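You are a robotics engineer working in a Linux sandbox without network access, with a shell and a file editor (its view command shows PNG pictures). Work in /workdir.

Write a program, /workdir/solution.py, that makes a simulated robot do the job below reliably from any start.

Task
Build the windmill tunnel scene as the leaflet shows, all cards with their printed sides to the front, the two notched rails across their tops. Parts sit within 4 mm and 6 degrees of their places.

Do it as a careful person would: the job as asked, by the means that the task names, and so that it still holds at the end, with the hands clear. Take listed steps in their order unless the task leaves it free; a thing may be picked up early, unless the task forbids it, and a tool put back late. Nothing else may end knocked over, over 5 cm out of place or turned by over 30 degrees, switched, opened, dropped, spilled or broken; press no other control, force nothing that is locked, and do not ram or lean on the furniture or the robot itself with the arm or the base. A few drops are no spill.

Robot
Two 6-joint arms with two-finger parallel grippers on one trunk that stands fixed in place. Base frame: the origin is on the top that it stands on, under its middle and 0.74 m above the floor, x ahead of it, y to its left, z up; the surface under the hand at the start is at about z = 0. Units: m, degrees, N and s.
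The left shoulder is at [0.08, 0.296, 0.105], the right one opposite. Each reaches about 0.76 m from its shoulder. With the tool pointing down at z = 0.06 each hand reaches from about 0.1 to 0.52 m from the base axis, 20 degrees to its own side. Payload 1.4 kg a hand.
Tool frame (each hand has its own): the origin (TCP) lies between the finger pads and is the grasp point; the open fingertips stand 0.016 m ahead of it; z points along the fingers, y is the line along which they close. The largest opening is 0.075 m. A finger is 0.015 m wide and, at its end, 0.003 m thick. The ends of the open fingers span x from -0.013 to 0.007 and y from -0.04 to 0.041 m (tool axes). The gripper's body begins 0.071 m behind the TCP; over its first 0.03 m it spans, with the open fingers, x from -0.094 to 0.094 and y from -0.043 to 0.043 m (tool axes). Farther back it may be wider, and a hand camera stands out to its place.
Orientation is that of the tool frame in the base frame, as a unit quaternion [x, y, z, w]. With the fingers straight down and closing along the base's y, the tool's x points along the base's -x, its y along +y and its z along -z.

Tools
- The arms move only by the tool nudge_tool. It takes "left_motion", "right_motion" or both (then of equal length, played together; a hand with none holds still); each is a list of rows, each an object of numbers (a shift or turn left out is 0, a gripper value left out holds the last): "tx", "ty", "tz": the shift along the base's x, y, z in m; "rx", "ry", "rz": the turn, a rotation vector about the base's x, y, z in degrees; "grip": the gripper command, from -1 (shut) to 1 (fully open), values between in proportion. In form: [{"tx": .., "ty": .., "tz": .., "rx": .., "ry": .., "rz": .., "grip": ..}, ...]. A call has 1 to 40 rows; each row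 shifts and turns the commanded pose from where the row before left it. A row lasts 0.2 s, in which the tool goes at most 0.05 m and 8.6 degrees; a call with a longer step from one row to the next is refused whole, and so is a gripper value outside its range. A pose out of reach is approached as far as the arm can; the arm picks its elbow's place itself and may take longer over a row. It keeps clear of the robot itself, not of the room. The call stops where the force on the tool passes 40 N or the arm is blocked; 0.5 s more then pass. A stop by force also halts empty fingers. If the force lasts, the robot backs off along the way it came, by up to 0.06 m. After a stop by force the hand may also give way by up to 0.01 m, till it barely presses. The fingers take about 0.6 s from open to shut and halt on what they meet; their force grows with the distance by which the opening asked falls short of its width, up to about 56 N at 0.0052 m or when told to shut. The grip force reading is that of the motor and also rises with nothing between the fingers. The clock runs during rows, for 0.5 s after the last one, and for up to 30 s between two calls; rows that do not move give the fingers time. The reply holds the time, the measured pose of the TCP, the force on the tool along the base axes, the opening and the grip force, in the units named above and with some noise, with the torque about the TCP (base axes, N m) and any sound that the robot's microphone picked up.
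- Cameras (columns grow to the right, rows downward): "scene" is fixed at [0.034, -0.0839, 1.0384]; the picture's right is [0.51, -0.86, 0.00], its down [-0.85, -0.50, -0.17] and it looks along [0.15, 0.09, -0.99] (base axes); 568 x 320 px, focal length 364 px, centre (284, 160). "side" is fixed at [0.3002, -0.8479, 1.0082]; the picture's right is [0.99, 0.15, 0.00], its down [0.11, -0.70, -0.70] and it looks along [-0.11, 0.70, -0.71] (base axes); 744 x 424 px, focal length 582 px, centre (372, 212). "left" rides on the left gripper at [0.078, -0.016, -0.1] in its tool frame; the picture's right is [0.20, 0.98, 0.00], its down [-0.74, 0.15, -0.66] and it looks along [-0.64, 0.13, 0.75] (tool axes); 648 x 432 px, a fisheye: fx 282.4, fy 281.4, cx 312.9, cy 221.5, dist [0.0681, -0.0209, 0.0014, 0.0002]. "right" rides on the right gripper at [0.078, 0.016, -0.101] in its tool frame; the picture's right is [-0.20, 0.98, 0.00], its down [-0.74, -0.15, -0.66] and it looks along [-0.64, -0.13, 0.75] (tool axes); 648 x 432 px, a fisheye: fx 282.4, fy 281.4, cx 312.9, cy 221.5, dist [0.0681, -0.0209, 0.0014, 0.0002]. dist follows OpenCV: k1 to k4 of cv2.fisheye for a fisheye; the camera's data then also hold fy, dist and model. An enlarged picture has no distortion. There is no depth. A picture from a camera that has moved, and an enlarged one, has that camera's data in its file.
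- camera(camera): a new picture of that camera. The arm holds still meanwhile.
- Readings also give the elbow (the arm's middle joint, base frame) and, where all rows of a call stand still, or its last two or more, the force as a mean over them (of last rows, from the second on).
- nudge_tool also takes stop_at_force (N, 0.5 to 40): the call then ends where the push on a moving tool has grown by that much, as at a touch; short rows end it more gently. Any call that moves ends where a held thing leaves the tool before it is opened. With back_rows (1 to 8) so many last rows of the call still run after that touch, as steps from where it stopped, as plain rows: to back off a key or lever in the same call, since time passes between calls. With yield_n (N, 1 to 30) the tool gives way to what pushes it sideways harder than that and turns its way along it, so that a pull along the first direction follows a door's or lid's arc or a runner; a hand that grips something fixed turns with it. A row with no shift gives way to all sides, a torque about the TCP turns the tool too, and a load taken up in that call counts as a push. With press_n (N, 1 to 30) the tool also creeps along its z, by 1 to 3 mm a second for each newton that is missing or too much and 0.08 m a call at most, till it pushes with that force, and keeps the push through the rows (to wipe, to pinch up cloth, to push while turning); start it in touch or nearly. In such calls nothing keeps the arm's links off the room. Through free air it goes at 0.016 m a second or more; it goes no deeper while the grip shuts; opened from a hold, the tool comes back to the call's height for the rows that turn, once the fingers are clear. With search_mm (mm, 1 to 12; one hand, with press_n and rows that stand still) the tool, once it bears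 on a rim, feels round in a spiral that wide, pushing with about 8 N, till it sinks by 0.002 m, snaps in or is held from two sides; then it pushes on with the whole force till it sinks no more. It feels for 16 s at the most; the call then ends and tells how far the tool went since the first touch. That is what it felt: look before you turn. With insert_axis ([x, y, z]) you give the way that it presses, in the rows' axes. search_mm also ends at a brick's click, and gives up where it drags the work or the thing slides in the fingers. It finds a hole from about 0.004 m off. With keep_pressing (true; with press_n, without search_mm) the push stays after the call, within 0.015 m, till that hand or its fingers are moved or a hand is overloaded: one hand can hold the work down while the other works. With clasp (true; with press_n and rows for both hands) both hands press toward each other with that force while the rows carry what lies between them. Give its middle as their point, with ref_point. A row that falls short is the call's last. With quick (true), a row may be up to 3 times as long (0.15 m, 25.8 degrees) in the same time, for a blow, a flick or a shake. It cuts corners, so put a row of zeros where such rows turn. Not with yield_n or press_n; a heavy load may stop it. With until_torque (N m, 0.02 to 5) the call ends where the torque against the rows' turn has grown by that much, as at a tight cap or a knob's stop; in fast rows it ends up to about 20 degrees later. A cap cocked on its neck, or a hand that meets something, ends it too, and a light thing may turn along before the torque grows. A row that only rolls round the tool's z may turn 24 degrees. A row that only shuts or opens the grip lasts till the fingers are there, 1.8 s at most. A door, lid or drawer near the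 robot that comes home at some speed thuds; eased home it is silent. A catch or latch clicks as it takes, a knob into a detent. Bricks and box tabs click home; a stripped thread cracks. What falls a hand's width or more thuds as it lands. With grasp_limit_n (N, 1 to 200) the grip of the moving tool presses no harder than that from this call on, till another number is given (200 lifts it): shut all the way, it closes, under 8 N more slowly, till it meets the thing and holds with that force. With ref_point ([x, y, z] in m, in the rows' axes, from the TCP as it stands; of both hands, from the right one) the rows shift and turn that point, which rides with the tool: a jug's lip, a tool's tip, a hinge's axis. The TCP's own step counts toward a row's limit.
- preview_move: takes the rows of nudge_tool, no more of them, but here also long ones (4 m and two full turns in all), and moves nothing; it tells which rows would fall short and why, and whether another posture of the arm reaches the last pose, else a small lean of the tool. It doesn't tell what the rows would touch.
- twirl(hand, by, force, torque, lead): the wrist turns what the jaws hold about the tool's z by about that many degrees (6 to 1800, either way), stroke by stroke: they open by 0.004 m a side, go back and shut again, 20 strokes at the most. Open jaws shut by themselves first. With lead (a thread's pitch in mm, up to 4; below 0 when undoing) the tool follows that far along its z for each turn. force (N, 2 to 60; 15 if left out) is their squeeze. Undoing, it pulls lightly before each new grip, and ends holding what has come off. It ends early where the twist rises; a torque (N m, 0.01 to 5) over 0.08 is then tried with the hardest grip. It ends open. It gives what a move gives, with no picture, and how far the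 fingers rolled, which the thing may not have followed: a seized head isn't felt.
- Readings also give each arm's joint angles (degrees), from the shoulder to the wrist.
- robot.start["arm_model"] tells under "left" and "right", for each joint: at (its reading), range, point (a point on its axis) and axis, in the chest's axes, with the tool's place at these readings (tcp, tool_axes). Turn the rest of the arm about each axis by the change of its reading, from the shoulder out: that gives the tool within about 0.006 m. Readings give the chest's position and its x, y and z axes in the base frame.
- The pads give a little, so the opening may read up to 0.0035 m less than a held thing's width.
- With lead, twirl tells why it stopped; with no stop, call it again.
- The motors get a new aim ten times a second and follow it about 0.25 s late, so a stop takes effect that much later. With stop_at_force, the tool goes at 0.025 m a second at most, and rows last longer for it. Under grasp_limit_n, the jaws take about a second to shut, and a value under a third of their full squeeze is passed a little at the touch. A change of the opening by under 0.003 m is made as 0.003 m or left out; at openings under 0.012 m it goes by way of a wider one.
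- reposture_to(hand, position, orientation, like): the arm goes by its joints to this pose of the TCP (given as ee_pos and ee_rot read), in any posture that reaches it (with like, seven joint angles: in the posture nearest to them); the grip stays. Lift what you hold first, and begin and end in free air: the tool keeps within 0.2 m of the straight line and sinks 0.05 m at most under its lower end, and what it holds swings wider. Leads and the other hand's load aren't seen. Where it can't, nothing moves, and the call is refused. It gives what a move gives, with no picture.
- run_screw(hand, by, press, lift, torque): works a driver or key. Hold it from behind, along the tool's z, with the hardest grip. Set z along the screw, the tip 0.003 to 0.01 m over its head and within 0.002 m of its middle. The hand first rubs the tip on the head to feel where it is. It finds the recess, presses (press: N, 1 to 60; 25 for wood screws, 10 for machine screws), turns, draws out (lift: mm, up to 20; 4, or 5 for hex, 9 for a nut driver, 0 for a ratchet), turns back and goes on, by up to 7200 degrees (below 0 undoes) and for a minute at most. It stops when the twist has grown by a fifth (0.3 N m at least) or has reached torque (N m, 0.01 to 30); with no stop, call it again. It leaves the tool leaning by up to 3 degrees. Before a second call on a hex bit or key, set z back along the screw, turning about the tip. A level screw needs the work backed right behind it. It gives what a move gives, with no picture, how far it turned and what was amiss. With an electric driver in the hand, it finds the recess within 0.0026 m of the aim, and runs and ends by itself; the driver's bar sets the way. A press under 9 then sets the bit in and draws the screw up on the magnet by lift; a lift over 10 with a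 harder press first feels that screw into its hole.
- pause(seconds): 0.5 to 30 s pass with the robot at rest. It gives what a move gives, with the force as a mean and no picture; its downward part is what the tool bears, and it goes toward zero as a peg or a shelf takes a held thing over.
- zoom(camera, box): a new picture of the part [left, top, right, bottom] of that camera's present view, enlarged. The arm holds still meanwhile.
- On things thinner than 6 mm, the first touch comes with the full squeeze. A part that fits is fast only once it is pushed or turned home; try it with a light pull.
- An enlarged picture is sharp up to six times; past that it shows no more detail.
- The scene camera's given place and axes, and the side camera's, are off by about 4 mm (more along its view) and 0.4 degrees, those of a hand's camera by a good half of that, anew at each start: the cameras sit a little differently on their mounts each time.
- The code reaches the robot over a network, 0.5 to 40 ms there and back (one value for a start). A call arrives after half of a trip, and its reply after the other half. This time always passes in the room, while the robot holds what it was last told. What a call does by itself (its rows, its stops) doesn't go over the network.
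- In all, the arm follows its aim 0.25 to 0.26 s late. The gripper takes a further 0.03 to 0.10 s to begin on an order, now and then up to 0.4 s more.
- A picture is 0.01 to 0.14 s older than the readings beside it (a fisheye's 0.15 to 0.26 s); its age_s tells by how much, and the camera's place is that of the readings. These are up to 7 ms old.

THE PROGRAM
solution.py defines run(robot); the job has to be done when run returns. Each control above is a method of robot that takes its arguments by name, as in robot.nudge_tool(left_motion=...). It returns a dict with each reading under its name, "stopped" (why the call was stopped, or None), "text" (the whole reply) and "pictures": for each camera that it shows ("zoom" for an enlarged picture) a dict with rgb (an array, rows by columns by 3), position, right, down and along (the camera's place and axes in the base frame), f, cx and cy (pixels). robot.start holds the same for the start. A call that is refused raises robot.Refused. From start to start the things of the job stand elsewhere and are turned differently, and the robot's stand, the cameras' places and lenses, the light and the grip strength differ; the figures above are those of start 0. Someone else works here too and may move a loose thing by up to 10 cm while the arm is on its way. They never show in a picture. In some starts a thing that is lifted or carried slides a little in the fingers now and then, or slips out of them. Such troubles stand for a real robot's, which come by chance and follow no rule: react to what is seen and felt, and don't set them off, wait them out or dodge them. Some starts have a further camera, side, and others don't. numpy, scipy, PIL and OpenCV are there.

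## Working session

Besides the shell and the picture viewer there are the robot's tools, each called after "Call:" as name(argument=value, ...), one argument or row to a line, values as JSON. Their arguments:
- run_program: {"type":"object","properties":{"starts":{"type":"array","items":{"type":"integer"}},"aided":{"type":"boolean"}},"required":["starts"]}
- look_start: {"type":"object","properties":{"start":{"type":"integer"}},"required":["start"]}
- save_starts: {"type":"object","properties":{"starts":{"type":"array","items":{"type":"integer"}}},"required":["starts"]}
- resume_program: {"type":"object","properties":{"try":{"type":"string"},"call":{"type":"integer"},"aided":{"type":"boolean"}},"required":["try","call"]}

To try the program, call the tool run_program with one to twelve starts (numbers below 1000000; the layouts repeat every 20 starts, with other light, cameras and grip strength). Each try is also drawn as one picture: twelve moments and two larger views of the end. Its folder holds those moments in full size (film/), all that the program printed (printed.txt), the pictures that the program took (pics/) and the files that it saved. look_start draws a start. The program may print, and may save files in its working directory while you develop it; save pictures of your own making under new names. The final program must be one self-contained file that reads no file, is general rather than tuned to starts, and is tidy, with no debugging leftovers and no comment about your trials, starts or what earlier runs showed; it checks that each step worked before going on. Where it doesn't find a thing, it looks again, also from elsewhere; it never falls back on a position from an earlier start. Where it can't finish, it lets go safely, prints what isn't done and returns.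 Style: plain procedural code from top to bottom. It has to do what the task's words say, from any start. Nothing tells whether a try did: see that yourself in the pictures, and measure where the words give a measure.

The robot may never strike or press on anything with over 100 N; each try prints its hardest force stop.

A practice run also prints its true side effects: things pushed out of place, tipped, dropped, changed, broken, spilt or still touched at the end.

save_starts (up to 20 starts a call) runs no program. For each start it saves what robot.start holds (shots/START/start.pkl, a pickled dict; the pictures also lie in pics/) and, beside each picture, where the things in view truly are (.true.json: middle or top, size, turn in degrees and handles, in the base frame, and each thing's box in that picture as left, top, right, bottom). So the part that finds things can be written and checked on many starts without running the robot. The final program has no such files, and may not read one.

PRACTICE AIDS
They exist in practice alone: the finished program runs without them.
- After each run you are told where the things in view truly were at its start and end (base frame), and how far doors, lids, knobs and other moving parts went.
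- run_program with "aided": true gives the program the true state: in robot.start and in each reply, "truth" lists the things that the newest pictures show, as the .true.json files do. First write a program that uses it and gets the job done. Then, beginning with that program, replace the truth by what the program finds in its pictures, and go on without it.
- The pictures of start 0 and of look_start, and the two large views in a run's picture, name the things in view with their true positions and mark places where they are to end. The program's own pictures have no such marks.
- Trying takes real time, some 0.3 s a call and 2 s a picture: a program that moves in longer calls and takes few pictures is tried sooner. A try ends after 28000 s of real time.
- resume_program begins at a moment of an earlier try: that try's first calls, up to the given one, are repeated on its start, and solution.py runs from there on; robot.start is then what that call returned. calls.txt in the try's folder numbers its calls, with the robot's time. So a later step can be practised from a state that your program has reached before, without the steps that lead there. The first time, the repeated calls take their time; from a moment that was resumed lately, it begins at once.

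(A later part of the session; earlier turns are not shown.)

```bash
cd /workdir && cat src/j_run.py && cat src/i_do.py
```

```text
# ---------------------------------------------------------------- the job

STEPS = ["light"] + ORDER + ["rail 1", "rail 2", "title"]           # in the leaflet's order


def bring(cell, name):
    """Takes the part to its place, by way of stations where it has to."""
    item = cell["things"][name]
    for _ in range(4):
        park(cell)
        if item["kind"] in ("card", "title") and not item["on"] and not holding(cell, item):
            raise Missing("the %s has fallen" % name)
        arm, grasp, seat, home = next_move(cell, item, places_of(cell, name))
        try:
            if not arm["held"]:
                take(cell, arm, item, grasp)
            set_down(cell, arm, seat)
        except Trouble as trouble:
            if not isinstance(trouble, Missing):
                item["failures"].append((arm["side"], grasp, bool(arm["held"])))
            raise
        if home:
            return
    raise Trouble("no route for the %s" % name)


def persist(cell, step, *arguments):
    """Repeats a step till it has worked. After each setback it looks at the whole table anew."""
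    for attempt in range(7):
        try:
            if attempt and step is not survey:
                survey(cell)
            return step(cell, *arguments)
        except Trouble as trouble:
            print("Setback:", trouble)
            note("SETBACK", trouble)
    raise Trouble("too many setbacks")


def raise_arms(cell):
    """Nothing is known of the table yet, so the hands go straight up before they swing out."""
    for arm in cell["arms"].values():
        T = tool_of(arm)
        up = [leaning(arm, shift(z=s) @ T, moved(T, TIP * Z) + s * Z) for s in (0.02, 0.04, 0.06)]
        play(cell, arm, [q for q in up if q is not None] + [np.r_[arm["read"][0], RAISED[1:]], PARKED])


def let_go(cell):
    """Puts down what a hand still holds, in a free slot or on a free spot of the table."""
    for arm in cell["arms"].values():
        if item := arm["held"]:
            item["failures"] = []
            set_down(cell, arm, next_move(cell, item, stations(cell, item))[2])


def run(robot):
    cell, to_do = make_cell(robot), list(STEPS)
    try:
        raise_arms(cell)
        persist(cell, survey)
        persist(cell, calibrate)
        cell["things"].update(loose_parts())
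        persist(cell, survey)
        persist(cell, name_cards)
        while to_do:
            persist(cell, bring, to_do[0])
            to_do.pop(0)
        persist(cell, survey)
        to_do = [t["name"] for t in riders_of(cell, cell["things"]["base"]) if t["seen"] > 8 and t["match"] < 0.3]
        note("final", ["%.2f/%d" % (t["match"], t["seen"]) for t in riders_of(cell, cell["things"]["base"])])
    except Trouble as trouble:
        print("Stopped:", trouble)
        note("TROUBLE", trouble)
    for step in (let_go, park):
        with suppress(Trouble):
            persist(cell, step)
    print("Not in place: " + ", ".join(to_do) if to_do else "The scene is built.")


# ---------------------------------------------------------------- taking and setting a part

# What to add to the aim, across and along the slot, when a part has not gone in.
RETRIES = np.array([(0, 0), (0, 0), (0, 1.6), (0, -1.6), (1.2, 0), (-1.2, 0), (0, 3), (0, -3)]) * MM


def hover(cell, arm, T, pivot, opening=None):
    """Travels to pose T, or as near to it as the joints and a safe gap to all things allow."""
    spots = [leaning(arm, T @ shift(y=side * MM), pivot) for side in (0, 6, -6, 12, -12)]
    spots = [q for q in spots if q is not None]
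    if not spots:
        raise Trouble("out of the %s arm's reach" % arm["side"])
    gaps = clearance(cell, arm, spots, opening or arm["opening"], load_of(arm))
    travel(cell, arm, spots[np.minimum(gaps, 11 * MM).round(3).argmax()], opening)


def reachable(arm, T, pivot):
    """Pose T, leaned about a point of the tool as far as the joints need."""
    q = leaning(arm, T, moved(T, pivot), 0.7 * DEG)
    if q is None:
        raise Trouble("out of the %s arm's reach" % arm["side"])
    return tool_at(arm, q)


def take(cell, arm, item, grasp):
    kind, holder = item["kind"], cell["things"][item["on"] or item["name"]]
    if kind == "rail" and go_watch(cell, arm, item, 0.2, 0.27):     # from right above, a rail hardly stands out
        look_at(cell, arm, item, holder)
    low, high = best_way(cell, arm, item, seat_of(cell, item), grasp)
    overlap = item["shape"]["high"][2] - moved(grasp, TIP * Z)[2]
    above = shift(z=overlap + (16 if kind in ("card", "title") else 34) * MM)
    goal = pose_of(cell, seat_of(cell, item)) @ low @ grasp
    for _ in range(3):
        hover(cell, arm, above @ goal, moved(above @ goal, TIP * Z), OPENING[kind])
        look_at(cell, arm, item, holder)
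        note("  found", item["name"], "%.2f" % item["match"], (pose_of(cell, seat_of(cell, item)) @ low @ grasp - goal)[:3, 3] / MM)
        if item["match"] < 0.35:
            raise Missing("the %s isn't where it was" % item["name"])
        goal = pose_of(cell, seat_of(cell, item)) @ low @ grasp
        if miss_at(tool_of(arm), above @ goal, FINGERTIPS) < 25 * MM:
            break
    astride = shift(*(moved(item["T"] @ grasp, TIP * Z) - moved(goal, TIP * Z))) @ goal
    for rise, tolerance, weights, step in ((overlap + 4 * MM, 1.2, (0.5, 1, 0.3), 8), (0, 1, (0.7, 1, 0.7), 5)):
        aim = reachable(arm, shift(z=rise) @ astride, TIP * Z)
        if steer(cell, arm, aim, FINGERTIPS, tolerance * MM, weights, step * MM) > 3.5 * MM:
            withdraw(cell, arm, item)
            raise Trouble("the fingers don't get round the %s" % item["name"])
    steer(cell, arm, goal, FINGERTIPS, 1 * MM, (0.6, 1, 0.6))
    set_grip(cell, arm, 0)
    note("took", item["name"], "opening %.1f" % (arm["opening"] / MM))
    if not -4 * MM < arm["opening"] - thickness_of(item) < 1.5 * MM or arm["opening"] < 0.5 * MM:
        set_grip(cell, arm, OPENING[kind])
        withdraw(cell, arm, item)
        raise Trouble("the fingers have missed the %s" % item["name"])
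    in_hand = slid_to(inv(grasp), inv(tool_of(arm)) @ item["T"])
    out = pose_of(cell, seat_of(cell, item)) @ high @ inv(in_hand)
    arm.update(held=item, in_hand=in_hand, as_taken=in_hand)
    item["on"] = None
    steer(cell, arm, out, moved(in_hand, foot_of(item)), 2 * MM, step=4 * MM, rounds=2)


def line_up(cell, arm, seat, offset, watcher):
    """Brings the held part, by sight, right over its seat. Gives its lowest and highest pose on the way in."""
    item, holder, watched = arm["held"], cell["things"].get(seat[0]), False
    for look in range(5):
        view = look_at(cell, arm, item, holder)
        fit_held(cell, arm, view, bool(watcher) and (watched or look == 0))
        if look == 0:
            if watcher:
                watched = watch_held(cell, arm, holder)
                fit_held(cell, arm, view, watched)
            low, high = best_way(cell, arm, item, seat, inv(arm["in_hand"]))
        goal = pose_of(cell, seat) @ offset @ high
        off = moved(inv(goal) @ item["T"], foot_of(item)) - foot_of(item)
        note("  look", (off / MM).round(1).tolist())
        if look and abs(off[:, :2]).max() < 1.6 * MM and np.ptp(off[:, 2]) < 2.5 * MM:
            break
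        steer(cell, arm, goal @ inv(arm["in_hand"]), moved(arm["in_hand"], foot_of(item)), 0.8 * MM, (0.6, 1, 0.3))
    return low, high


def seen_in_seat(cell, watcher, item, seat, *spreads):
    """The part's pose in its seat's frame, as a free arm's camera sees it; None where it isn't plain."""
    middle = shift(z=item["shape"]["high"][2] / 2)
    T = watch(cell, watcher, item, cell["things"][seat[0]], [(middle if i else np.eye(4), s) for i, s in enumerate(spreads)])
    if T is not None:
        note("  over", ((moved(inv(pose_of(cell, seat)) @ T, foot_of(item)) - foot_of(item)) / MM).round(1).tolist(), rotvec(inv(pose_of(cell, seat)) @ T) / DEG)
        return inv(pose_of(cell, seat)) @ T


def lower_into(cell, arm, seat, watcher):
    """Lines the held part up and lowers it into its seat; lifts it and tries again where it doesn't go in."""
    item = arm["held"]
    tool_for = lambda T: pose_of(cell, seat) @ T @ inv(arm["in_hand"])
    for across, along in RETRIES:
        offset = shift(across, along) if item["kind"] != "rail" else shift(along, across)
        low, high = line_up(cell, arm, seat, offset, watcher)
        left = press_down(cell, arm, tool_for(offset @ high), tool_for(shift(z=-2 * MM) @ low), arm["in_hand"][:3, 3]) - 2 * MM
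        note("  left %.1f" % (left / MM))
        if watcher and item["kind"] == "title":                     # it may have been pushed up between the pads
            if (seen := seen_in_seat(cell, watcher, item, seat, (0.7, 1.2, 3, 2, 1, 0.5))) is not None:
                left = max(left, moved(seen, foot_of(item))[:, 2].max() - low[2, 3] - 0.5 * MM)
        if left < (6 * MM if item["kind"] == "light" else max(0.4 * (high[2, 3] - low[2, 3] - 4 * MM), 1.5 * MM)):
            return
        steer(cell, arm, tool_for(shift(z=4 * MM) @ high), moved(arm["in_hand"], foot_of(item)), 2 * MM, rounds=3)
    raise Trouble("the %s doesn't go into its place" % item["name"])


def draw_upright(cell, arm, watcher, rail, seat):
    """The cards may all lean one way in their slots. The rail, still in the fingers, draws them upright."""
    for _ in range(4):
        seen = seen_in_seat(cell, watcher, rail, seat, (3, 1, 1, 0.4, 0.4, 0.4))
        if seen is None or abs(seen[0, 3]) < 1 * MM:
            break
        note("  UPRIGHT", seen[0, 3] / MM)
        steer(cell, arm, shift(*-seen[0, 3] * pose_of(cell, seat)[:3, 0]) @ tool_of(arm), FINGERTIPS, 0.8 * MM, (1, 0.5, 0.5),
              2 * MM, 4)


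def withdraw(cell, arm, item):
    """Draws the open fingers up off the part."""
    rise = max(corners_of(item)[:, 2].max() - moved(tool_of(arm), TIP * Z)[2], 0) + 8 * MM
    steer(cell, arm, reachable(arm, shift(z=rise) @ tool_of(arm), TIP * Z), FINGERTIPS, 3 * MM, step=5 * MM, rounds=2)


# How far a part may be from its seat when it hasn't gone home: in mm and degrees, like PLAY.
AMISS = dict(card=(0.7, 2, 5, 2.5, 2.5, 0.5), title=(1, 4, 5, 9, 4, 0.5), rail=(3, 3, 6, 7, 3, 1), light=(4, 4, 4, 6, 6, 0))


def check_seat(cell, item, watcher=None):
    """Makes sure that a part stands all the way down in its place on the base, looking from elsewhere if need be."""
    kind, seat, item["home"] = item["kind"], ("base", item["place"]), False
    for arm, distance in [(watcher, None)] * bool(watcher) + [(arm, d) for d in (0.28, 0.22) for arm in nearest_arms(cell, item)]:
        if distance:
            park(cell)
        if distance is None or go_watch(cell, arm, item, distance, distance + 0.06):
            if (seen := seen_in_seat(cell, arm, item, seat, PLAY[kind], AMISS[kind])) is not None:
                item["home"] = (abs(moved(seen, foot_of(item)) - foot_of(item)) < (2.5 * MM if kind == "rail" else 4 * MM, 4 * MM, 3.5 * MM)).all()
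                if not item["home"]:
                    item.update(T=pose_of(cell, seat) @ seen, rest=seat[1] @ seen)
                    raise Trouble("the %s isn't all the way home" % item["name"])
                return
    item.update(T=level(item["T"]), on=None, missed=1)
    raise Missing("the %s isn't to be seen in its place" % item["name"])


def set_down(cell, arm, seat):
    """Sets the held part into the seat. Gives the other arm if that has it in view."""
    item, watcher = arm["held"], other_arm(cell, arm)
    T = shift(z=11 * MM) @ pose_of(cell, seat) @ best_way(cell, arm, item, seat, inv(arm["in_hand"]))[1]
    hover(cell, arm, T @ inv(arm["in_hand"]), T[:3, 3])
    if not seat[0] or item["kind"] == "light" or not go_watch(cell, watcher, item):
        watcher = None
    lower_into(cell, arm, seat, watcher)
    arm["held"] = None
    item.update(T=pose_of(cell, seat), on=seat[0], rest=seat[1], failures=[])
    if item["kind"] == "rail" and seat[0]:
        draw_upright(cell, arm, watcher or arm, item, seat)
    set_grip(cell, arm, OPENING[item["kind"]])
    withdraw(cell, arm, item)
    look_at(cell, arm, item, cell["things"][seat[0] or item["name"]])
    note("  set", item["name"], "match %.2f" % item["match"], (inv(pose_of(cell, seat)) @ item["T"])[:3, 3] / MM, rotvec(inv(pose_of(cell, seat)) @ item["T"]) / DEG)
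    return watcher


def follow_fall(cell, item):
    """A part that slips out right over a seat falls into it. Any other has to be looked for."""
    for seat in places_of(cell, item["name"]) + stations(cell, item):
        if seat[0] and miss_at(level(pose_of(cell, seat)), level(item["T"]), foot_of(item)) < 6 * MM:
            item.update(T=pose_of(cell, seat), on=seat[0], rest=seat[1])
            return
    item.update(T=level(item["T"]), missed=1)
```

```bash
cd /workdir && cat src/a_geo.py src/b_arm.py src/c_shapes.py
```

```text
"""Builds the windmill tunnel scene: tea light, six scene cards, two rails, title card.

The scene camera finds the parts roughly. A hand camera then fits the parts' known shapes to its
picture, which steers every grasp and every insertion and shows afterwards whether it worked.
Lengths are in metres and angles in radians; a pose is a 4 x 4 matrix.
"""
from contextlib import suppress

import cv2
import numpy as np
from scipy.optimize import least_squares, linear_sum_assignment
from scipy.spatial import ConvexHull
from scipy.spatial.transform import Rotation

MM = 0.001
DEG = np.pi / 180
X, Y, Z = np.eye(3)


# ---------------------------------------------------------------- poses

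def shift(x=0.0, y=0.0, z=0.0):
    T = np.eye(4)
    T[:3, 3] = x, y, z
    return T


def turn(axis, angle, about=(0, 0, 0)):
    """Turn about a unit axis through a point; an array of angles gives an array of poses."""
    a = np.asarray(angle, float)[..., None, None]
    K = np.array([[0, -axis[2], axis[1]], [axis[2], 0, -axis[0]], [-axis[1], axis[0], 0]])
    T = np.zeros(a.shape[:-2] + (4, 4))
    T[..., :3, :3] = np.eye(3) + np.sin(a) * K + (1 - np.cos(a)) * (K @ K)
    T[..., :3, 3] = about - T[..., :3, :3] @ np.asarray(about, float)
    T[..., 3, 3] = 1
    return T


def frame(axes, origin):
    """The pose with these x, y and z axes, made exactly square."""
    T = shift(*origin)
    T[:3, :3] = Rotation.from_matrix(np.array(axes, float).T).as_matrix()
    return T


def on_table(x, y, yaw):
    return shift(x, y) @ turn(Z, yaw)


def inv(T):
    return np.linalg.inv(T)


def moved(T, points):
    return np.asarray(points) @ np.swapaxes(T[..., :3, :3], -1, -2) + (T[..., None, :3, 3] if T.ndim > 2 else T[:3, 3])


def rotvec(T):
    return Rotation.from_matrix(T[..., :3, :3]).as_rotvec()


def yaw_of(T):
    return np.arctan2(T[1, 0], T[0, 0])


def level(T, height=0.0):
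    return on_table(T[0, 3], T[1, 3], yaw_of(T)) @ shift(z=height)


def screw(d):
    """The pose for a shift and a rotation vector, six numbers."""
    T = shift(*d[:3])
    T[:3, :3] = cv2.Rodrigues(np.asarray(d[3:], float))[0]
    return T


def between(A, B, s):
    T = shift(*(A[:3, 3] + s * (B[:3, 3] - A[:3, 3])))
    T[:3, :3] = A[:3, :3] @ Rotation.from_rotvec(s * rotvec(inv(A) @ B)).as_matrix()
    return T


def unit(v):
    return v / (np.linalg.norm(v, axis=-1, keepdims=True) + 1e-12)


def wrap(angle):
    return (angle + np.pi) % (2 * np.pi) - np.pi


# ---------------------------------------------------------------- arm kinematics

JOINTS = [0, 1, 3, 4, 5, 6]                             # the third of the seven readings is fixed
SQUARE = np.array([0, 0, 90, 90, 90, 0]) * DEG          # upper arm upright, tool straight down


def link_poses(arm, q):
    """For joint angles (..., 6): how each of the six links has moved from the model's posture."""
    T, links = np.eye(4), []
    for i in range(6):
        T = T @ turn(arm["axis"][i], q[..., i] - arm["at"][i], arm["point"][i])
        links.append(T)
    return links


def forward(arm, q):
    return link_poses(arm, q)[-1] @ arm["tool"]


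def make_arm(start, side):
    """The arm's model, restated for the square posture."""
    model = start["arm_model"][side]
    chest = frame(start["chest axes"], start["chest position"])
    arm = dict(side=side, at=np.radians(model["at"])[JOINTS], limits=np.radians(model["range"])[JOINTS],
               axis=unit(np.array(model["axis"])[JOINTS] @ chest[:3, :3].T),
               point=moved(chest, np.array(model["point"])[JOINTS]),
               tool=chest @ frame(model["tool_axes"], model["tcp"]))
    links = link_poses(arm, SQUARE)
    arm.update(command=arm["at"].copy(), at=SQUARE, tool=links[-1] @ arm["tool"],
               axis=np.array([np.round(T[:3, :3] @ a) for T, a in zip(links, arm["axis"])]),
               point=np.array([moved(T, p) for T, p in zip(links, arm["point"])]))
    arm["tool"][:3, :3] = np.round(arm["tool"][:3, :3])
    arm["point"][:, 1] = arm["tool"][1, 3] = arm["point"][0, 1]
    arm["point"][5, 2] = arm["point"][4, 2]
    return arm


def inverse(arm, T):
    """Joint angles for tool poses (..., 4, 4), whatever their limits; NaN where the arm is too short."""
    foot, shoulder, elbow, pitch, _, wrist = arm["point"]
    sign = arm["axis"].sum(axis=1)
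    w = T[..., :3, :3] @ moved(inv(arm["tool"]), wrist) + T[..., :3, 3] - foot
    azimuth = np.arctan2(w[..., 1], w[..., 0])
    R = turn(Z, -azimuth)[..., :3, :3] @ T[..., :3, :3] @ arm["tool"][:3, :3].T
    tip = np.arctan2(R[..., 0, 2], R[..., 2, 2])
    lean = np.arcsin(np.clip(-R[..., 1, 2], -1, 1))
    roll = np.arctan2(R[..., 1, 0], R[..., 1, 1])
    upper, fore, hand = [v[2] + 1j * v[0] for v in (elbow - shoulder, pitch - elbow, wrist - pitch)]
    goal = (w[..., 2] + foot[2] - shoulder[2] + 1j * (np.hypot(w[..., 0], w[..., 1]) + foot[0] - shoulder[0])
            - hand * np.exp(1j * tip))
    cosine = (abs(goal) ** 2 - abs(upper) ** 2 - abs(fore) ** 2) / (2 * abs(upper) * abs(fore))
    bend = np.arccos(np.where(abs(cosine) < 1, cosine, np.nan)) - np.angle(fore / upper)
    lift = np.angle(goal) - np.angle(upper + fore * np.exp(1j * np.nan_to_num(bend)))
    return SQUARE + sign * np.stack([azimuth, lift, bend, tip - lift - bend, lean, roll], axis=-1)


def tool_at(arm, q):
    """Where the tool really is at these readings, as far as the calibration tells."""
    return arm["shift"] @ forward(arm, q + arm["error"])


def tool_of(arm):
    return tool_at(arm, arm["read"])


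def joints_for(arm, T):
    """The readings at which the tool would be at T."""
    return inverse(arm, inv(arm["shift"]) @ T) - arm["error"]


def real_joints(arm, q):
    return inverse(arm, tool_at(arm, np.nan_to_num(q)))


def slack(arm, q, bend=0.0):
    """How far the joints, as read and as they really stand, are from a limit or the elbow from the least bend."""
    low, high = arm["limits"].T
    room = lambda q: np.nan_to_num(np.minimum(q - np.maximum(low, [-4, -4, bend, -4, -4, -4]), high - q), nan=-1).min(axis=-1)
    return np.minimum(room(q), room(real_joints(arm, q)) + 1.5 * DEG)


# ---------------------------------------------------------------- the kit's shapes
# Every part has its origin in the middle of its underside, z up and x toward the back of the scene.

ORDER = ["blue", "red", "green", "yellow", "pink", "cream"]         # from the back slot forward
SLOT_X = dict(zip(ORDER + ["title"], np.array([44, 22, 0, -22, -44, -66, -95]) * MM))
BASE_TOP, BASE_FLOOR = 24 * MM, 8 * MM
RACK_TOP, RACK_FLOOR, RACK_PITCH = 19 * MM, 5 * MM, 36 * MM
CARD_W, CARD_H, CARD_T = 130 * MM, 116 * MM, 2.6 * MM
TITLE_W, TITLE_H, TITLE_T = 70 * MM, 36 * MM, 2.3 * MM
RAIL_L, RAIL_H, RAIL_T, RAIL_Y = 136 * MM, 24 * MM, 12 * MM, 45 * MM
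LIGHT_R, LIGHT_H, RECESS_X, RECESS_R = 19 * MM, 17 * MM, 82 * MM, 20.7 * MM
RECESS_FLOOR, RAIL_SEAT = 15.5 * MM, BASE_FLOOR + CARD_H - 14.5 * MM
CHAMFER, SLOT_W = 1 * MM, 2.8 * MM
OUTLINE, LIP = 0, 1             # kinds of edge: between two faces of a part, or round a dark opening


def box_corners(low, high):
    return np.array([[x, y, z] for x in (low[0], high[0]) for y in (low[1], high[1]) for z in (low[2], high[2])])


def prism_edges(ring, across, thickness, closed=True):
    """Edges (end, end, normal, normal, kind) of a flat part; its ring has the material on its left."""
    ring, half, edges = np.array(ring, float), across * thickness / 2, []
    sides = list(zip(ring, np.roll(ring, -1, axis=0)))[:None if closed else -1]
    normals = [unit(np.cross(b - a, across)) for a, b in sides]
    for i, (a, b) in enumerate(sides):
        edges += [(a + s * half, b + s * half, normals[i], s * across, OUTLINE) for s in (-1, 1)]
        if (closed or i) and np.cross(normals[i - 1], normals[i]) @ across > 0.4:
            edges.append((a - half, a + half, normals[i - 1], normals[i], OUTLINE))
    return edges


def block_edges(length, width, bottom, top):
    ring = [(x * length / 2, y * width / 2, (bottom + top) / 2) for x, y in ((-1, -1), (1, -1), (1, 1), (-1, 1))]
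    return prism_edges(ring, Z, top - bottom)


def lip_edges(ring):
    """Edges round an opening in a level top; the second normal points into the opening."""
    ring = np.array(ring, float)
    return [(a, b, Z, unit(np.cross(Z, b - a)), LIP) for a, b in zip(ring, np.roll(ring, -1, axis=0))]


def slot_edges(x, length, width, top):
    return lip_edges([(x + i * width / 2, j * length / 2, top - CHAMFER) for i, j in ((-1, -1), (1, -1), (1, 1), (-1, 1))])


def circle(radius, z, x=0.0, n=20):
    a = np.arange(n) * 2 * np.pi / n
    return np.stack([x + radius * np.cos(a), radius * np.sin(a), z + 0 * a], axis=1)


def make_shape(edges, low, high, colour, probes=(), piece=14 * MM):
    """Cuts the edges into short pieces. Probes are points that show the part's colour."""
    rows = []
    for a, b, n1, n2, kind in edges:
        n = max(1, round(np.linalg.norm(b - a) / piece))
        rows += [np.r_[a + (b - a) * (i + 0.5) / n, (b - a) / n / 2, n1, n2, kind] for i in range(n)]
    return dict(pieces=np.array(rows), low=np.array(low, float), high=np.array(high, float), colour=colour,
                probes=np.array(probes if colour else (), float).reshape(-1, 3))


def base_shape():
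    edges, probes = block_edges(0.218, 0.152, 2 * MM, BASE_TOP), []
    for name, x in SLOT_X.items():
        edges += slot_edges(x, (TITLE_W if name == "title" else CARD_W) + 1 * MM, SLOT_W, BASE_TOP)
    edges += lip_edges(circle(RECESS_R, BASE_TOP - CHAMFER, RECESS_X, 12))
    probes = [(x, y, BASE_TOP) for x in np.arange(-99, 100, 22) * MM for y in np.linspace(-70, 70, 5) * MM]
    shape = make_shape(edges, (-0.109, -0.076, 0), (0.109, 0.076, BASE_TOP), "brown", probes, 20 * MM)
    return {**shape, "floor": BASE_FLOOR, "card slots": [SLOT_X[name] for name in ORDER], "title slots": []}


def rack_shape(slots):
    """The rack with four slots has a short one in front, for the title card."""
    length, x = slots * RACK_PITCH - 8 * MM, (np.arange(slots) - (slots - 1) / 2) * RACK_PITCH
    edges = block_edges(length, 0.148, 0, RACK_TOP)
    for at in x:
        edges += slot_edges(at, (CARD_W if at in x[-3:] else TITLE_W) + 2.4 * MM, SLOT_W, RACK_TOP)
    shape = make_shape(edges, (-length / 2, -0.074, 0), (length / 2, 0.074, RACK_TOP), None, piece=18 * MM)
    return {**shape, "floor": RACK_FLOOR, "card slots": x[-3:], "title slots": x}


def card_shape(colour):
    w, h = CARD_W / 2, CARD_H
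    notch = np.array([(8.5, 0), (6.5, 2), (6.5, 5), (-6.5, 5), (-6.5, 2), (-8.5, 0)]) * MM
    ring = [(-w, 0), (w, 0), (w, h)] + [(c + y, h - d) for c in (RAIL_Y, -RAIL_Y) for y, d in notch] + [(-w, h)]
    probes = [(0, y * MM, h) for y in (-62, -56, *range(-34, 35, 5), 56, 62)]
    return make_shape(prism_edges([(0, y, z) for y, z in ring], X, CARD_T), (-CARD_T / 2, -w, 0), (CARD_T / 2, w, h),
                      colour, probes)


def title_shape():
    w, h = TITLE_W / 2, TITLE_H
    edges = prism_edges([(0, -w, 0), (0, w, 0), (0, w, h), (0, -w, h)], X, TITLE_T)
    return make_shape(edges, (-TITLE_T / 2, -w, 0), (TITLE_T / 2, w, h), "white",
                      [(0, y * MM, h - 2 * MM) for y in range(-30, 31, 6)], 8 * MM)


def rail_shape():
    notch = [(-5.8, 0), (-1.4, 5.8), (-1.4, 9.5), (1.4, 9.5), (1.4, 5.8), (5.8, 0)]
    ring = [(-68, 0)] + [(c + x, z) for c in range(-55, 56, 22) for x, z in notch] + [(68, 0), (68, 24), (-68, 24)]
    edges = [e for e in prism_edges([(x * MM, 0, z * MM) for x, z in ring], -Y, RAIL_T)
             if e[0][1] == e[1][1] or abs(e[0][0]) > 65 * MM]           # not those that cross inside the notches
    return make_shape(edges, (-RAIL_L / 2, -RAIL_T / 2, 0), (RAIL_L / 2, RAIL_T / 2, RAIL_H), None, piece=12 * MM)


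def light_shape():
    r = LIGHT_R
    return make_shape(prism_edges(circle(r * 1.02, LIGHT_H / 2), Z, LIGHT_H), (-r, -r, 0), (r, r, LIGHT_H), "white",
                      circle(r * 0.7, LIGHT_H, n=10), 20 * MM)


def thing(name, kind, shape, T=shift(z=-1), on=None, rest=None):
    """A part, with the base or rack that it stands in, its seat's pose there, and how far off its pose may be."""
    return dict(name=name, kind=kind, shape=shape, T=T, on=on, rest=rest, doubt=5 * MM, missed=0, failures=[],
                home=False)


def make_kit():
    """The base and the full racks, kept under the table till they are found. The cards get their names later."""
    parts = [thing("base", "base", base_shape())]
    for rack in (thing("rack 2", "rack", rack_shape(4)), thing("rack 1", "rack", rack_shape(3))):
        parts.append(rack)
        for x in rack["shape"]["title slots"]:
            name, kind, shape = (("card %d" % len(parts), "card", card_shape(None)) if x in rack["shape"]["card slots"]
                                 else ("title", "title", title_shape()))
            parts.append(thing(name, kind, shape, on=rack["name"], rest=shift(x, 0, RACK_FLOOR)))
    return {part["name"]: part for part in parts}


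def loose_parts():
    parts = [thing("light", "light", light_shape())] + [thing("rail %d" % n, "rail", rail_shape()) for n in (1, 2)]
    return {part["name"]: part for part in parts}


# The finger, seen from the side: distance from its tip, its thickness, and its far edge along the tool's x.
FINGER = np.array([[0, 2.5, -8], [12, 4.5, -19], [25, 7.5, -31], [35, 11, -39], [45, 15, -49], [57, 20, -62],
                   [70, 26, -94], [88, 28, -99]]) * MM
TIP = 16 * MM


def hand_hulls(opening):
    """Convex pieces of the gripper in the tool frame, as corner points."""
    hulls = [box_corners((-0.1, -0.047, -0.097), (0.007, 0.047, -0.073))]
    for s in (-1, 1):
        for part in (FINGER[:3], FINGER[2:6], FINGER[5:]):
            hulls.append(np.array([(x, s * (opening / 2 + y), TIP - d) for d, thick, far in part
                                   for x in (far, 7 * MM) for y in (0, thick)]))
    return hulls
```

```bash
cd /workdir && cat src/d_fit.py src/h_task.py
```

```text
# ---------------------------------------------------------------- pictures and shape fitting

# Colours as (log red/green, log green/blue), with their spreads.
COLOURS = dict(blue=((-0.16, -0.24), (0.13, 0.13)), red=((0.80, 0.26), (0.16, 0.14)),
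               green=((-0.21, 0.58), (0.14, 0.16)), yellow=((0.29, 0.93), (0.12, 0.22)),
               pink=((0.50, 0.06), (0.13, 0.11)), cream=((0.16, 0.25), (0.08, 0.10)),
               white=((0.11, 0.16), (0.08, 0.08)), brown=((0.35, 0.31), (0.08, 0.09)),
               wood=((0.23, 0.35), (0.08, 0.09)))


def make_view(picture):
    rgb = cv2.GaussianBlur(picture["rgb"].astype(np.float32), (0, 0), 0.8)
    r, g, b = cv2.split(np.log(rgb + 6))
    return dict(T=frame([picture["right"], picture["down"], picture["along"]], picture["position"]),
                f=picture["f"], centre=np.array([picture["cx"], picture["cy"]]) - 0.5, rgb=picture["rgb"],
                size=np.array(rgb.shape[1::-1]), tone=cv2.merge([(r + g + b) / 3, r - g, g - b]), maps={})


def project(view, points):
    c = (points - view["T"][:3, 3]) @ view["T"][:3, :3]
    return view["centre"] + view["f"] * c[..., :2] / np.maximum(c[..., 2:], 0.01)


def within(view, uv, border=3):
    return ((uv > border) & (uv < view["size"] - 1 - border)).all(axis=-1)


def sample(image, uv):
    flat = uv.reshape(-1, uv.shape[-2], 2).astype(np.float32)
    return cv2.remap(image, flat, None, cv2.INTER_LINEAR, borderMode=cv2.BORDER_REPLICATE).reshape(
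        uv.shape[:-1] + image.shape[2:])


def likeness(view, colour):
    """A picture, 0 to 1, of how well each pixel has that colour."""
    if colour not in view["maps"]:
        middle, spread = COLOURS[colour]
        off = (view["tone"][..., 1:] - np.float32(middle)) / np.float32(spread)
        view["maps"][colour] = 1 / (1 + ((off ** 2).sum(axis=-1) / 2.5) ** 2)
    return view["maps"][colour]


def edge_maps(view, blur):
    """Eight pictures of the sharp edges, by their direction, each spread out by blur pixels."""
    if ("edges", blur) not in view["maps"]:
        gx, gy = [cv2.Sobel(view["tone"], cv2.CV_32F, i, 1 - i, scale=1 / 8) for i in (1, 0)]
        xx, yy, xy = (gx * gx).sum(axis=-1), (gy * gy).sum(axis=-1), (gx * gy).sum(axis=-1)
        strength = (xx + yy) / (xx + yy + 0.04 ** 2)
        twice = np.arctan2(2 * xy, xx - yy)
        disc = cv2.getStructuringElement(cv2.MORPH_ELLIPSE, (blur | 1, blur | 1))
        maps = [cv2.GaussianBlur(cv2.dilate(strength * np.maximum(np.cos(twice - k * np.pi / 4), 0) ** 2, disc),
                                 (0, 0), blur / 2) for k in range(8)]
        view["maps"]["edges", blur] = np.array([m - 0.7 * cv2.blur(m, (12 * blur + 1,) * 2) for m in maps])
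    return view["maps"]["edges", blur]


def solid(T, corners, grow=0.0):
    """The planes of a convex piece that can hide other things."""
    planes = ConvexHull(moved(T, corners)).equations
    planes[:, 3] -= grow
    return planes


def solid_of(item, grow=0.0):
    return solid(item["T"], box_corners(item["shape"]["low"], item["shape"]["high"]), grow)


def hidden(eye, points, solids):
    blocked = np.zeros(len(points), bool)
    for planes in solids:
        start, slope = planes[:, :3] @ eye + planes[:, 3], (points - eye) @ planes[:, :3].T
        t = -start / np.where(slope == 0, 1e-12, slope)
        enter, leave = np.where(slope < 0, t, 0).max(axis=1), np.where(slope >= 0, t, 1).min(axis=1)
        blocked |= np.maximum(enter, 0) < np.minimum(leave, 1) - 1e-6
    return blocked


def visible_pieces(view, items, solids):
    """The edge pieces of these things that the picture should show."""
    eye, found = view["T"][:3, 3], []
    own = [solid_of(item, 0.3 * MM) for item in items]
    for i, item in enumerate(items):
        rows, R = item["shape"]["pieces"].copy(), item["T"][:3, :3]
        half, n1, n2 = rows[:, 3:6] @ R.T, rows[:, 6:9] @ R.T, rows[:, 9:12] @ R.T
        lip, ray = rows[:, 12] == LIP, unit(eye - moved(item["T"], rows[:, :3]))
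        f1, f2 = (n1 * ray).sum(axis=1), (n2 * ray).sum(axis=1)
        # Seen from a low angle, an opening begins at the top of its chamfer.
        rows[:, :3] += (lip & (f2 < -f1))[:, None] * CHAMFER * (rows[:, 6:9] - rows[:, 9:12])
        p = moved(item["T"], rows[:, :3])
        ends = project(view, np.stack([p - half, p + half]))
        normal = unit((ends[1] - ends[0]) @ [[0, 1], [-1, 0]])
        outward = np.where(lip[:, None], -n2, n1 + n2)
        facing = np.sign(((project(view, p + 0.1 * MM * outward) - project(view, p)) * normal).sum(axis=1))
        crease = ~lip & (np.minimum(f1, f2) > 0)
        use = np.where(lip, (f1 > 0.25) & (f2 < 0.02), np.maximum(f1, f2) > 0)
        use &= within(view, ends).all(axis=0) & (np.linalg.norm(ends[1] - ends[0], axis=1) > 3)
        # Where a face is seen edge on, its two edges merge; keep the outer one.
        use &= ~crease | (np.minimum(f1, f2) > 0.04) & (abs((n1 * n2).sum(axis=1)) < 0.9)
        for planes in own[:i] + own[i + 1:]:                        # the lip of a filled slot is not plain
            use &= ~lip | ((p @ planes[:, :3].T + planes[:, 3]).max(axis=1) > 2 * MM)
        for end in (-0.7, 0.7):
            use[use] = ~hidden(eye, (p + end * half + 0.6 * MM * ray)[use], solids + own[:i] + own[i + 1:])
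        weight = np.where(crease, 0.5, 1.0)
        found.append(np.c_[rows[:, :6], facing, lip, crease, weight, np.full(len(p), i)][use])
    rows = np.vstack(found)
    return dict(middle=rows[:, :3], half=rows[:, 3:6], facing=rows[:, 6], lip=rows[:, 7] > 0, crease=rows[:, 8] > 0,
                weight=rows[:, 9], owner=rows[:, 10].astype(int))


def freedom(F, shifts, turns, members):
    """Lets the things numbered in members move together, by these spreads along and about F's axes."""
    return dict(F=F, spread=np.r_[np.ones(3) * shifts, np.ones(3) * turns], members=list(members))


def displacement(free, z):
    return free["F"] @ screw(z * free["spread"]) @ inv(free["F"])


def poses_at(items, freedoms, z):
    poses = np.array([item["T"] for item in items])
    for free, part in zip(freedoms, z.reshape(-1, 6)):
        poses[free["members"]] = displacement(free, part) @ poses[free["members"]]
    return poses


def placed(poses, owner, points):
    return np.einsum("nij,nj->ni", poses[owner, :3, :3], points) + poses[owner, :3, 3]


def pixel_rates(view, freedoms, owner, points):
    """How each point moves in the picture with each freedom: (points, 2, freedoms)."""
    rates = []
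    for free in freedoms:
        axes, arm = free["F"][:3, :3].T, points - free["F"][:3, 3]
        motion = np.concatenate([axes[:, None] + 0 * arm, np.cross(axes[:, None], arm)])
        rates.append(motion * free["spread"][:, None, None] * np.isin(owner, free["members"])[:, None])
    return ((project(view, points + 1e-3 * np.concatenate(rates)) - project(view, points)) * 1e3).transpose(1, 2, 0)


def find_edges(view, items, pieces, poses, reach):
    """Looks across each piece for edges: their strength at each offset in pixels, from -reach to reach."""
    owner = pieces["owner"]
    p = placed(poses, owner, pieces["middle"])
    uv = project(view, p)
    along = project(view, placed(poses, owner, pieces["middle"] + pieces["half"])) - uv
    normal = unit(along @ [[0, 1], [-1, 0]]) * pieces["facing"][:, None]
    across = np.arange(-reach - 3, reach + 4)
    grid = (uv[:, None, None] + np.linspace(-0.7, 0.7, 7)[:, None, None] * along[:, None, None]
            + across[:, None] * normal[:, None, None])
    tone = sample(view["tone"], grid).mean(axis=1)
    slope = (tone[:, 4:-2] - tone[:, 2:-4]) / 2
    strength = np.linalg.norm(slope, axis=-1)
    strength[pieces["lip"]] = np.maximum(slope[pieces["lip"], :, 0], 0)
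    for i, item in enumerate(items):
        mine = (owner == i) & ~pieces["lip"] & ~pieces["crease"]
        if item["shape"]["colour"] and mine.any():
            like = sample(likeness(view, item["shape"]["colour"]), grid[mine]).mean(axis=1)
            inner, outer = np.maximum(like[:, :-6], like[:, 1:-5]), like[:, 6:]
            strength[mine] *= np.clip(0.6 + inner - outer, 0.2, 1)
    return p, normal, strength * within(view, uv)[:, None]


def refine(view, items, freedoms, pieces, z, widths):
    """Pulls the pieces onto the nearest edges, ever more strictly. Gives z, each piece's match, z's covariance."""
    for width in widths:
        reach = int(2.5 * width + 2)
        p, normal, strength = find_edges(view, items, pieces, poses_at(items, freedoms, z), reach)
        rates = np.einsum("ni,nik->nk", normal, pixel_rates(view, freedoms, pieces["owner"], p))
        left, middle, right = strength[:, :-2], strength[:, 1:-1], strength[:, 2:]
        peak = (middle > left) & (middle >= right)
        offset = np.arange(1 - reach, reach) + peak * 0.5 * (left - right) / np.minimum(left + right - 2 * middle, -1e-9)
        sure = peak * middle ** 2 / (middle ** 2 + 0.015 ** 2)
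        step = np.zeros_like(z)
        for _ in range(3):
            near = sure * np.exp(-0.5 * ((offset - (rates @ step)[:, None]) / width) ** 2)
            vote = near * np.sqrt(middle)
            aim = (vote * offset).sum(axis=1) / (vote.sum(axis=1) + 1e-12)
            weight = near.max(axis=1) * pieces["weight"] / (0.5 * width + 0.3) ** 2
            normal_matrix = rates.T @ (rates * weight[:, None]) + np.eye(len(z))
            step = np.linalg.solve(normal_matrix, rates.T @ (weight * aim) - z)
        z = z + step
    return z, near.max(axis=1), inv(normal_matrix)


def rough_starts(view, items, freedoms, pieces, solids, count):
    """Tries many displacements on blurred edge and colour pictures; gives the best distinct ones."""
    rng, poses = np.random.default_rng(0), np.array([item["T"] for item in items])
    pick = rng.permutation(len(pieces["owner"]))[:220]
    owner = pieces["owner"][pick]
    points = placed(poses, owner, pieces["middle"][pick])
    along = project(view, placed(poses, owner, (pieces["middle"] + pieces["half"])[pick])) - project(view, points)
    layer = np.round(np.arctan2(along[:, 0], -along[:, 1]) * 8 / np.pi).astype(int) % 8
    weight, colours = pieces["weight"][pick], []
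    own = [solid_of(item) for item in items]
    for i, item in enumerate(items):
        probes = moved(item["T"], item["shape"]["probes"])
        probes = probes[within(view, project(view, probes)) & ~hidden(view["T"][:3, 3], probes, solids + own[:i] + own[i + 1:])]
        if len(probes):
            points, owner = np.vstack([points, probes]), np.r_[owner, [i] * len(probes)]
            layer, weight = np.r_[layer, [8 + len(colours)] * len(probes)], np.r_[weight, [0.7] * len(probes)]
            colours.append(likeness(view, item["shape"]["colour"]))
    uv = project(view, points).astype(np.float32)
    rates = pixel_rates(view, freedoms, owner, points).reshape(2 * len(uv), -1).astype(np.float32)
    metric = rates.T @ rates / len(uv)
    # Only the directions that move the picture are searched.
    size, directions = np.linalg.eigh(metric)
    directions, size = directions[:, size > 1], np.sqrt(size[size > 1])
    if not len(size):
        return [np.zeros(len(metric))]
    z = rng.standard_normal((6000 if size.max() > 12 else 1500, len(size))) * 1.15
    for blur in (9, 5, 3):
        maps = np.concatenate([edge_maps(view, blur)] + [cv2.GaussianBlur(c, (0, 0), blur / 2)[None] for c in colours])
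        for _ in range(2):
            at = uv + ((z @ directions.T).astype(np.float32) @ rates.T).reshape(len(z), -1, 2)
            at = np.clip(at + 0.5, 0, view["size"] - 1).astype(np.int32)
            score = maps[layer, at[..., 1], at[..., 0]] @ weight - 0.3 * (z ** 2).sum(axis=1)
            best = []
            for _ in range(6 * count):
                best.append(z[score.argmax()])
                score[np.linalg.norm((z - best[-1]) * size, axis=1) < blur] = -np.inf
            best = np.array(best)
            z = np.repeat(best, 40, axis=0)
            z = np.vstack([best, z + rng.standard_normal(z.shape) * np.minimum(0.6 * blur / size, 0.6)])
    return list(best[:count] @ directions.T)


def fit(view, items, freedoms, solids=(), starts=5, z=None):
    """Fits the things to the picture. Gives their poses, how well each matches (0 to 1) and each freedom's move."""
    solids, z = list(solids), np.zeros(6 * len(freedoms)) if z is None else z
    at = lambda z: [dict(item, T=T) for item, T in zip(items, poses_at(items, freedoms, z))]
    pieces = visible_pieces(view, at(z), solids)
    if len(pieces["owner"]) > 5:
        tries = [refine(view, items, freedoms, pieces, start, (4, 2.5, 1.5, 1) if starts else (2.5, 1.5))
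                 for start in [z] + (rough_starts(view, items, freedoms, pieces, solids, starts) if starts else [])]
        z = max(tries, key=lambda t: t[1] @ pieces["weight"] - 0.3 * t[0] @ t[0])[0]
        pieces = visible_pieces(view, at(z), solids)
    match, covariance = np.zeros(len(pieces["owner"])), np.eye(len(z))
    if len(match) > 5:
        z, match, covariance = refine(view, items, freedoms, pieces, z, (2, 1.3, 1, 1))
    seen = np.bincount(pieces["owner"], pieces["weight"], len(items))
    good = np.bincount(pieces["owner"], pieces["weight"] * match, len(items))
    return dict(poses=poses_at(items, freedoms, z), match=good / (seen + 1), seen=seen, z=z, covariance=covariance,
                moves=[displacement(free, part) for free, part in zip(freedoms, z.reshape(-1, 6))],
                pieces=pieces, piece_match=match)



# ---------------------------------------------------------------- grasps and seats
# A seat is the name of a base or rack, or None for the table, with a pose in that thing's frame.

# For each kind: the opening to come and go with, and how far the part is lifted to be out of its seat.
OPENING = dict(card=14 * MM, title=8 * MM, rail=24 * MM, light=52 * MM)
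LIFT = dict(card=20 * MM, title=20 * MM, rail=19 * MM, light=14 * MM)


def grasps_of(kind):
    """Tool poses in the part's frame, and what each costs."""
    if kind == "card":
        spots = [(shift(0, y * MM, CARD_H - 18 * MM) @ turn(X, tilt * DEG) @ turn(Z, side * np.pi / 2),
                  (y / 45) ** 2 + (tilt / 40) ** 2 + 0.5 * min(max(0, side * tilt) / 20, 1.5) ** 2)
                 for y in range(-30, 31, 15) for tilt in range(-45, 46, 5) for side in (-1, 1)]
    elif kind == "title":
        spots = [(shift(0, y * MM, TITLE_H - 9 * MM) @ turn(X, tilt * DEG) @ turn(Z, side * np.pi / 2), (y / 40) ** 2)
                 for y in (-27, -18, -9, 0, 9, 18, 27) for tilt in range(-56, 57, 4) for side in (-1, 1)
                 if abs(tilt) < 35 or y * tilt < 0 and abs(y) > 20]
    elif kind == "rail":
        spots = [(shift(x * MM, 0, RAIL_H - 8.5 * MM + 7 * MM * abs(np.sin(tilt * DEG))) @ turn(Y, tilt * DEG) @ turn(Z, side),
                  (x / 30) ** 2 + (tilt / 30) ** 2)
                 for x in (-22, 0, 22) for tilt in range(-40, 41, 5) for side in (0, np.pi)]
    else:
        spots = [(shift(z=BASE_TOP - RECESS_FLOOR + 1.5 * MM + 7 * MM * abs(np.sin(tilt * DEG))) @ turn(Z, yaw * DEG) @ turn(Y, tilt * DEG),
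                  (tilt / 20) ** 2) for yaw in range(0, 360, 20) for tilt in range(-30, 31, 10)]
    return np.array([T @ turn(Y, np.pi) @ shift(z=-TIP) for T, _ in spots]), np.array([cost for _, cost in spots])


def pose_of(cell, seat):
    return cell["things"][seat[0]]["T"] @ seat[1] if seat[0] else seat[1]


def seat_of(cell, item):
    """Where the part stands, with the lean that it has in its slot taken out."""
    if not item["on"]:
        return None, item["T"]
    local = inv(cell["things"][item["on"]]["T"]) @ item["T"]
    return item["on"], level(local, local[2, 3])


def ways_of(kind, seat):
    """The ways into or out of a seat: the part's lowest and highest pose in the seat's frame, and a cost.

    A card may lean as far as its slot allows, which extends the arm's reach. The title card's slot lies so
    close to the cards and rails that the hand may have to lean away and let the card slide home by itself."""
    up = shift(z=LIFT[kind])
    ways = [(np.eye(4), up, 0.0)]
    if kind == "card":
        ways += [(turn(Y, s * 1.2 * DEG), up @ turn(Y, s * 4 * DEG), 0.6) for s in (-1, 1)]
    if kind == "title" and seat[0] == "base":
        ways += [(shift(z=short * MM) @ turn(Y, -lean * DEG), up @ turn(Y, -lean * DEG), lean / 12)
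                 for lean, short in ((4, 8), (7, 10.5), (10, 11.5))]
    return ways


def merits(cell, arm, item, seat, grasps, spare=1):
    """For each way and grasp, how comfortably the arm can take the part from this seat or set it there.

    It has to have so many degrees and millimetres to spare."""
    kind, rows = item["kind"], []
    skip = [item["name"]] + (ORDER if kind == "rail" and seat[0] else [seat[0]] if kind in ("light", "title") else [])
    for *ends, cost in ways_of(kind, seat):
        low, high = [joints_for(arm, pose_of(cell, seat) @ end @ grasps) for end in ends]
        room = np.minimum(slack(arm, low, 24 * DEG), slack(arm, high, 24 * DEG))
        merit, good = np.full(len(grasps), -np.inf), room > spare * DEG
        if good.any():
            gap = clearance(cell, arm, low[good], OPENING[kind], skip=skip, floor=-5 * MM)
            tight = 5 / (np.maximum(room[good] / DEG, 0) + 1) + 8 / (np.maximum(gap / MM, 0) + 1) - np.minimum(gap / MM, 0)
            merit[good] = np.where(gap > spare * MM, -tight, -np.inf)
        rows.append(merit - cost)
    return np.array(rows)


def places_of(cell, name):
    """Where the part belongs on the base; a list, as some parts may be turned."""
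    if name == "light":
        return [("base", shift(RECESS_X, 0, RECESS_FLOOR) @ turn(Z, yaw * DEG)) for yaw in range(0, 360, 20)]
    if name.startswith("rail"):
        taken = [np.sign(seat_of(cell, t)[1][1, 3]) for t in cell["things"].values()
                 if t["kind"] == "rail" and t["on"] and t["name"] != name]
        return [("base", shift(-11 * MM, side * RAIL_Y, RAIL_SEAT) @ turn(Z, yaw))
                for side in (-1, 1) for yaw in (0, np.pi) if side not in taken]
    return [("base", shift(SLOT_X[name], 0, BASE_FLOOR))]


def stations(cell, item):
    """Free slots, or free spots on the table, where the part can be put down to be taken anew."""
    others = [t for t in cell["things"].values() if t is not item]
    if item["kind"] in ("card", "title"):
        seats = [(t["name"], shift(x, 0, t["shape"]["floor"]) @ turn(Z, yaw)) for t in others if t["kind"] in ("base", "rack")
                 for x in t["shape"][item["kind"] + " slots"] for yaw in (0, np.pi)]
        return [s for s in seats if all(np.linalg.norm(pose_of(cell, s)[:3, 3] - t["T"][:3, 3]) > 8 * MM
                                        for t in others if t["on"])]
    seats = [(None, on_table(x, y, yaw * DEG)) for x in (0.15, 0.2, 0.25, 0.3) for y in np.arange(-0.15, 0.31, 0.075)
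             for yaw in (range(0, 360, 45) if item["kind"] == "rail" else [0])]
    outline = lattice(item["shape"]["low"], item["shape"]["high"], 0.017)
    return [s for s in seats if all(box_distance(t["T"], t["shape"]["low"], t["shape"]["high"], moved(s[1], outline)).min() > 0.025
                                    for t in others)]


def next_move(cell, item, places):
    """The arm, grasp and seat with which the part's best route to one of its places begins, and whether it ends there.

    If no single grasp serves well both where it is and where it belongs, the route leads over stations."""
    arms, (grasps, cost), carrier = list(cell["arms"].values()), grasps_of(item["kind"]), holding(cell, item)
    if carrier:
        grasps, cost = np.vstack([grasps, inv(carrier["in_hand"])[None]]), np.r_[cost, 0]

    def rated(seats, setting=None):
        """For each seat, arm and grasp, its merit, less a penalty for grasps like those that have failed there."""
        table = np.array([[merits(cell, arm, item, seat, grasps).max(axis=0) - cost / 2 for arm in arms] for seat in seats])
        for side, failed, while_setting in item["failures"]:
            if while_setting == setting:
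                table[:, list(cell["arms"]).index(side)] -= 2.5 * (abs(grasps - failed)[:, :3, :3].max(axis=(1, 2)) < 0.2)
        return table

    if carrier:
        source = np.array([[-np.inf] * (len(grasps) - 1) + [0 if arm is carrier else -np.inf] for arm in arms])
    else:
        source = rated([seat_of(cell, item)], False)[0]
    seats, table, onward = list(places), rated(places, True), np.zeros(len(places))
    if (source + table).max() < -4.5 and (free := stations(cell, item)):
        seats, table, onward = seats + free, np.vstack([table, rated(free)]), np.r_[onward, [-np.inf] * len(free)]
        for _ in range(2):
            best = (table + onward[:, None, None]).max(axis=0)
            onward = np.maximum(onward, (table + best).max(axis=(1, 2)) - 1)
    total = source + table + onward[:, None, None]
    while np.isfinite(total.max()):
        s, a, g = np.unravel_index(total.argmax(), total.shape)
        arm, grasp = arms[a], grasps[g]
        note("==", item["name"], arm["side"], "merit %.1f %.1f" % (total.max(), onward[s]), seats[s][0], seats[s][1][:2, 3] / MM, grasp[:3, 2], moved(grasp, TIP * Z) / MM)
        if not carrier and not permitted(cell, arm, item, seat_of(cell, item), grasp):
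            total[:, a, g] = -np.inf
        elif not permitted(cell, arm, item, seats[s], grasp):
            total[s, a, g] = -np.inf
        else:
            return arm, grasp, seats[s], s < len(places)
    raise Trouble("no grasp for the %s" % item["name"])


def best_way(cell, arm, item, seat, grasp):
    """The part's lowest and highest pose in the seat's frame for this grasp."""
    merit = merits(cell, arm, item, seat, grasp[None], -2.5)[:, 0]
    if not np.isfinite(merit.max()):
        raise Trouble("no room for the hand with this grasp of the %s" % item["name"])
    return ways_of(item["kind"], seat)[merit.argmax()][:2]


def permitted(cell, arm, item, seat, grasp):
    """Whether the robot would let the hand go to this seat, or a little nearer to its body, and rise from it."""
    low, high = [pose_of(cell, seat) @ end @ grasp for end in best_way(cell, arm, item, seat, grasp)]
    over = leaning(arm, shift(z=0.03) @ high, moved(high, TIP * Z) + 0.03 * Z)
    nearer = [shift(*6 * MM * unit((body - low[:3, 3]) * (1, 1, 0))) @ low for body in (np.zeros(3), arm["point"][0])]
    tests = [np.clip(joints_for(arm, T), *(arm["limits"] + (DEG, -DEG)).T) for T in [high] + nearer]
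    return over is not None and all(allowed(cell, arm, q) for q in tests + [over])
```

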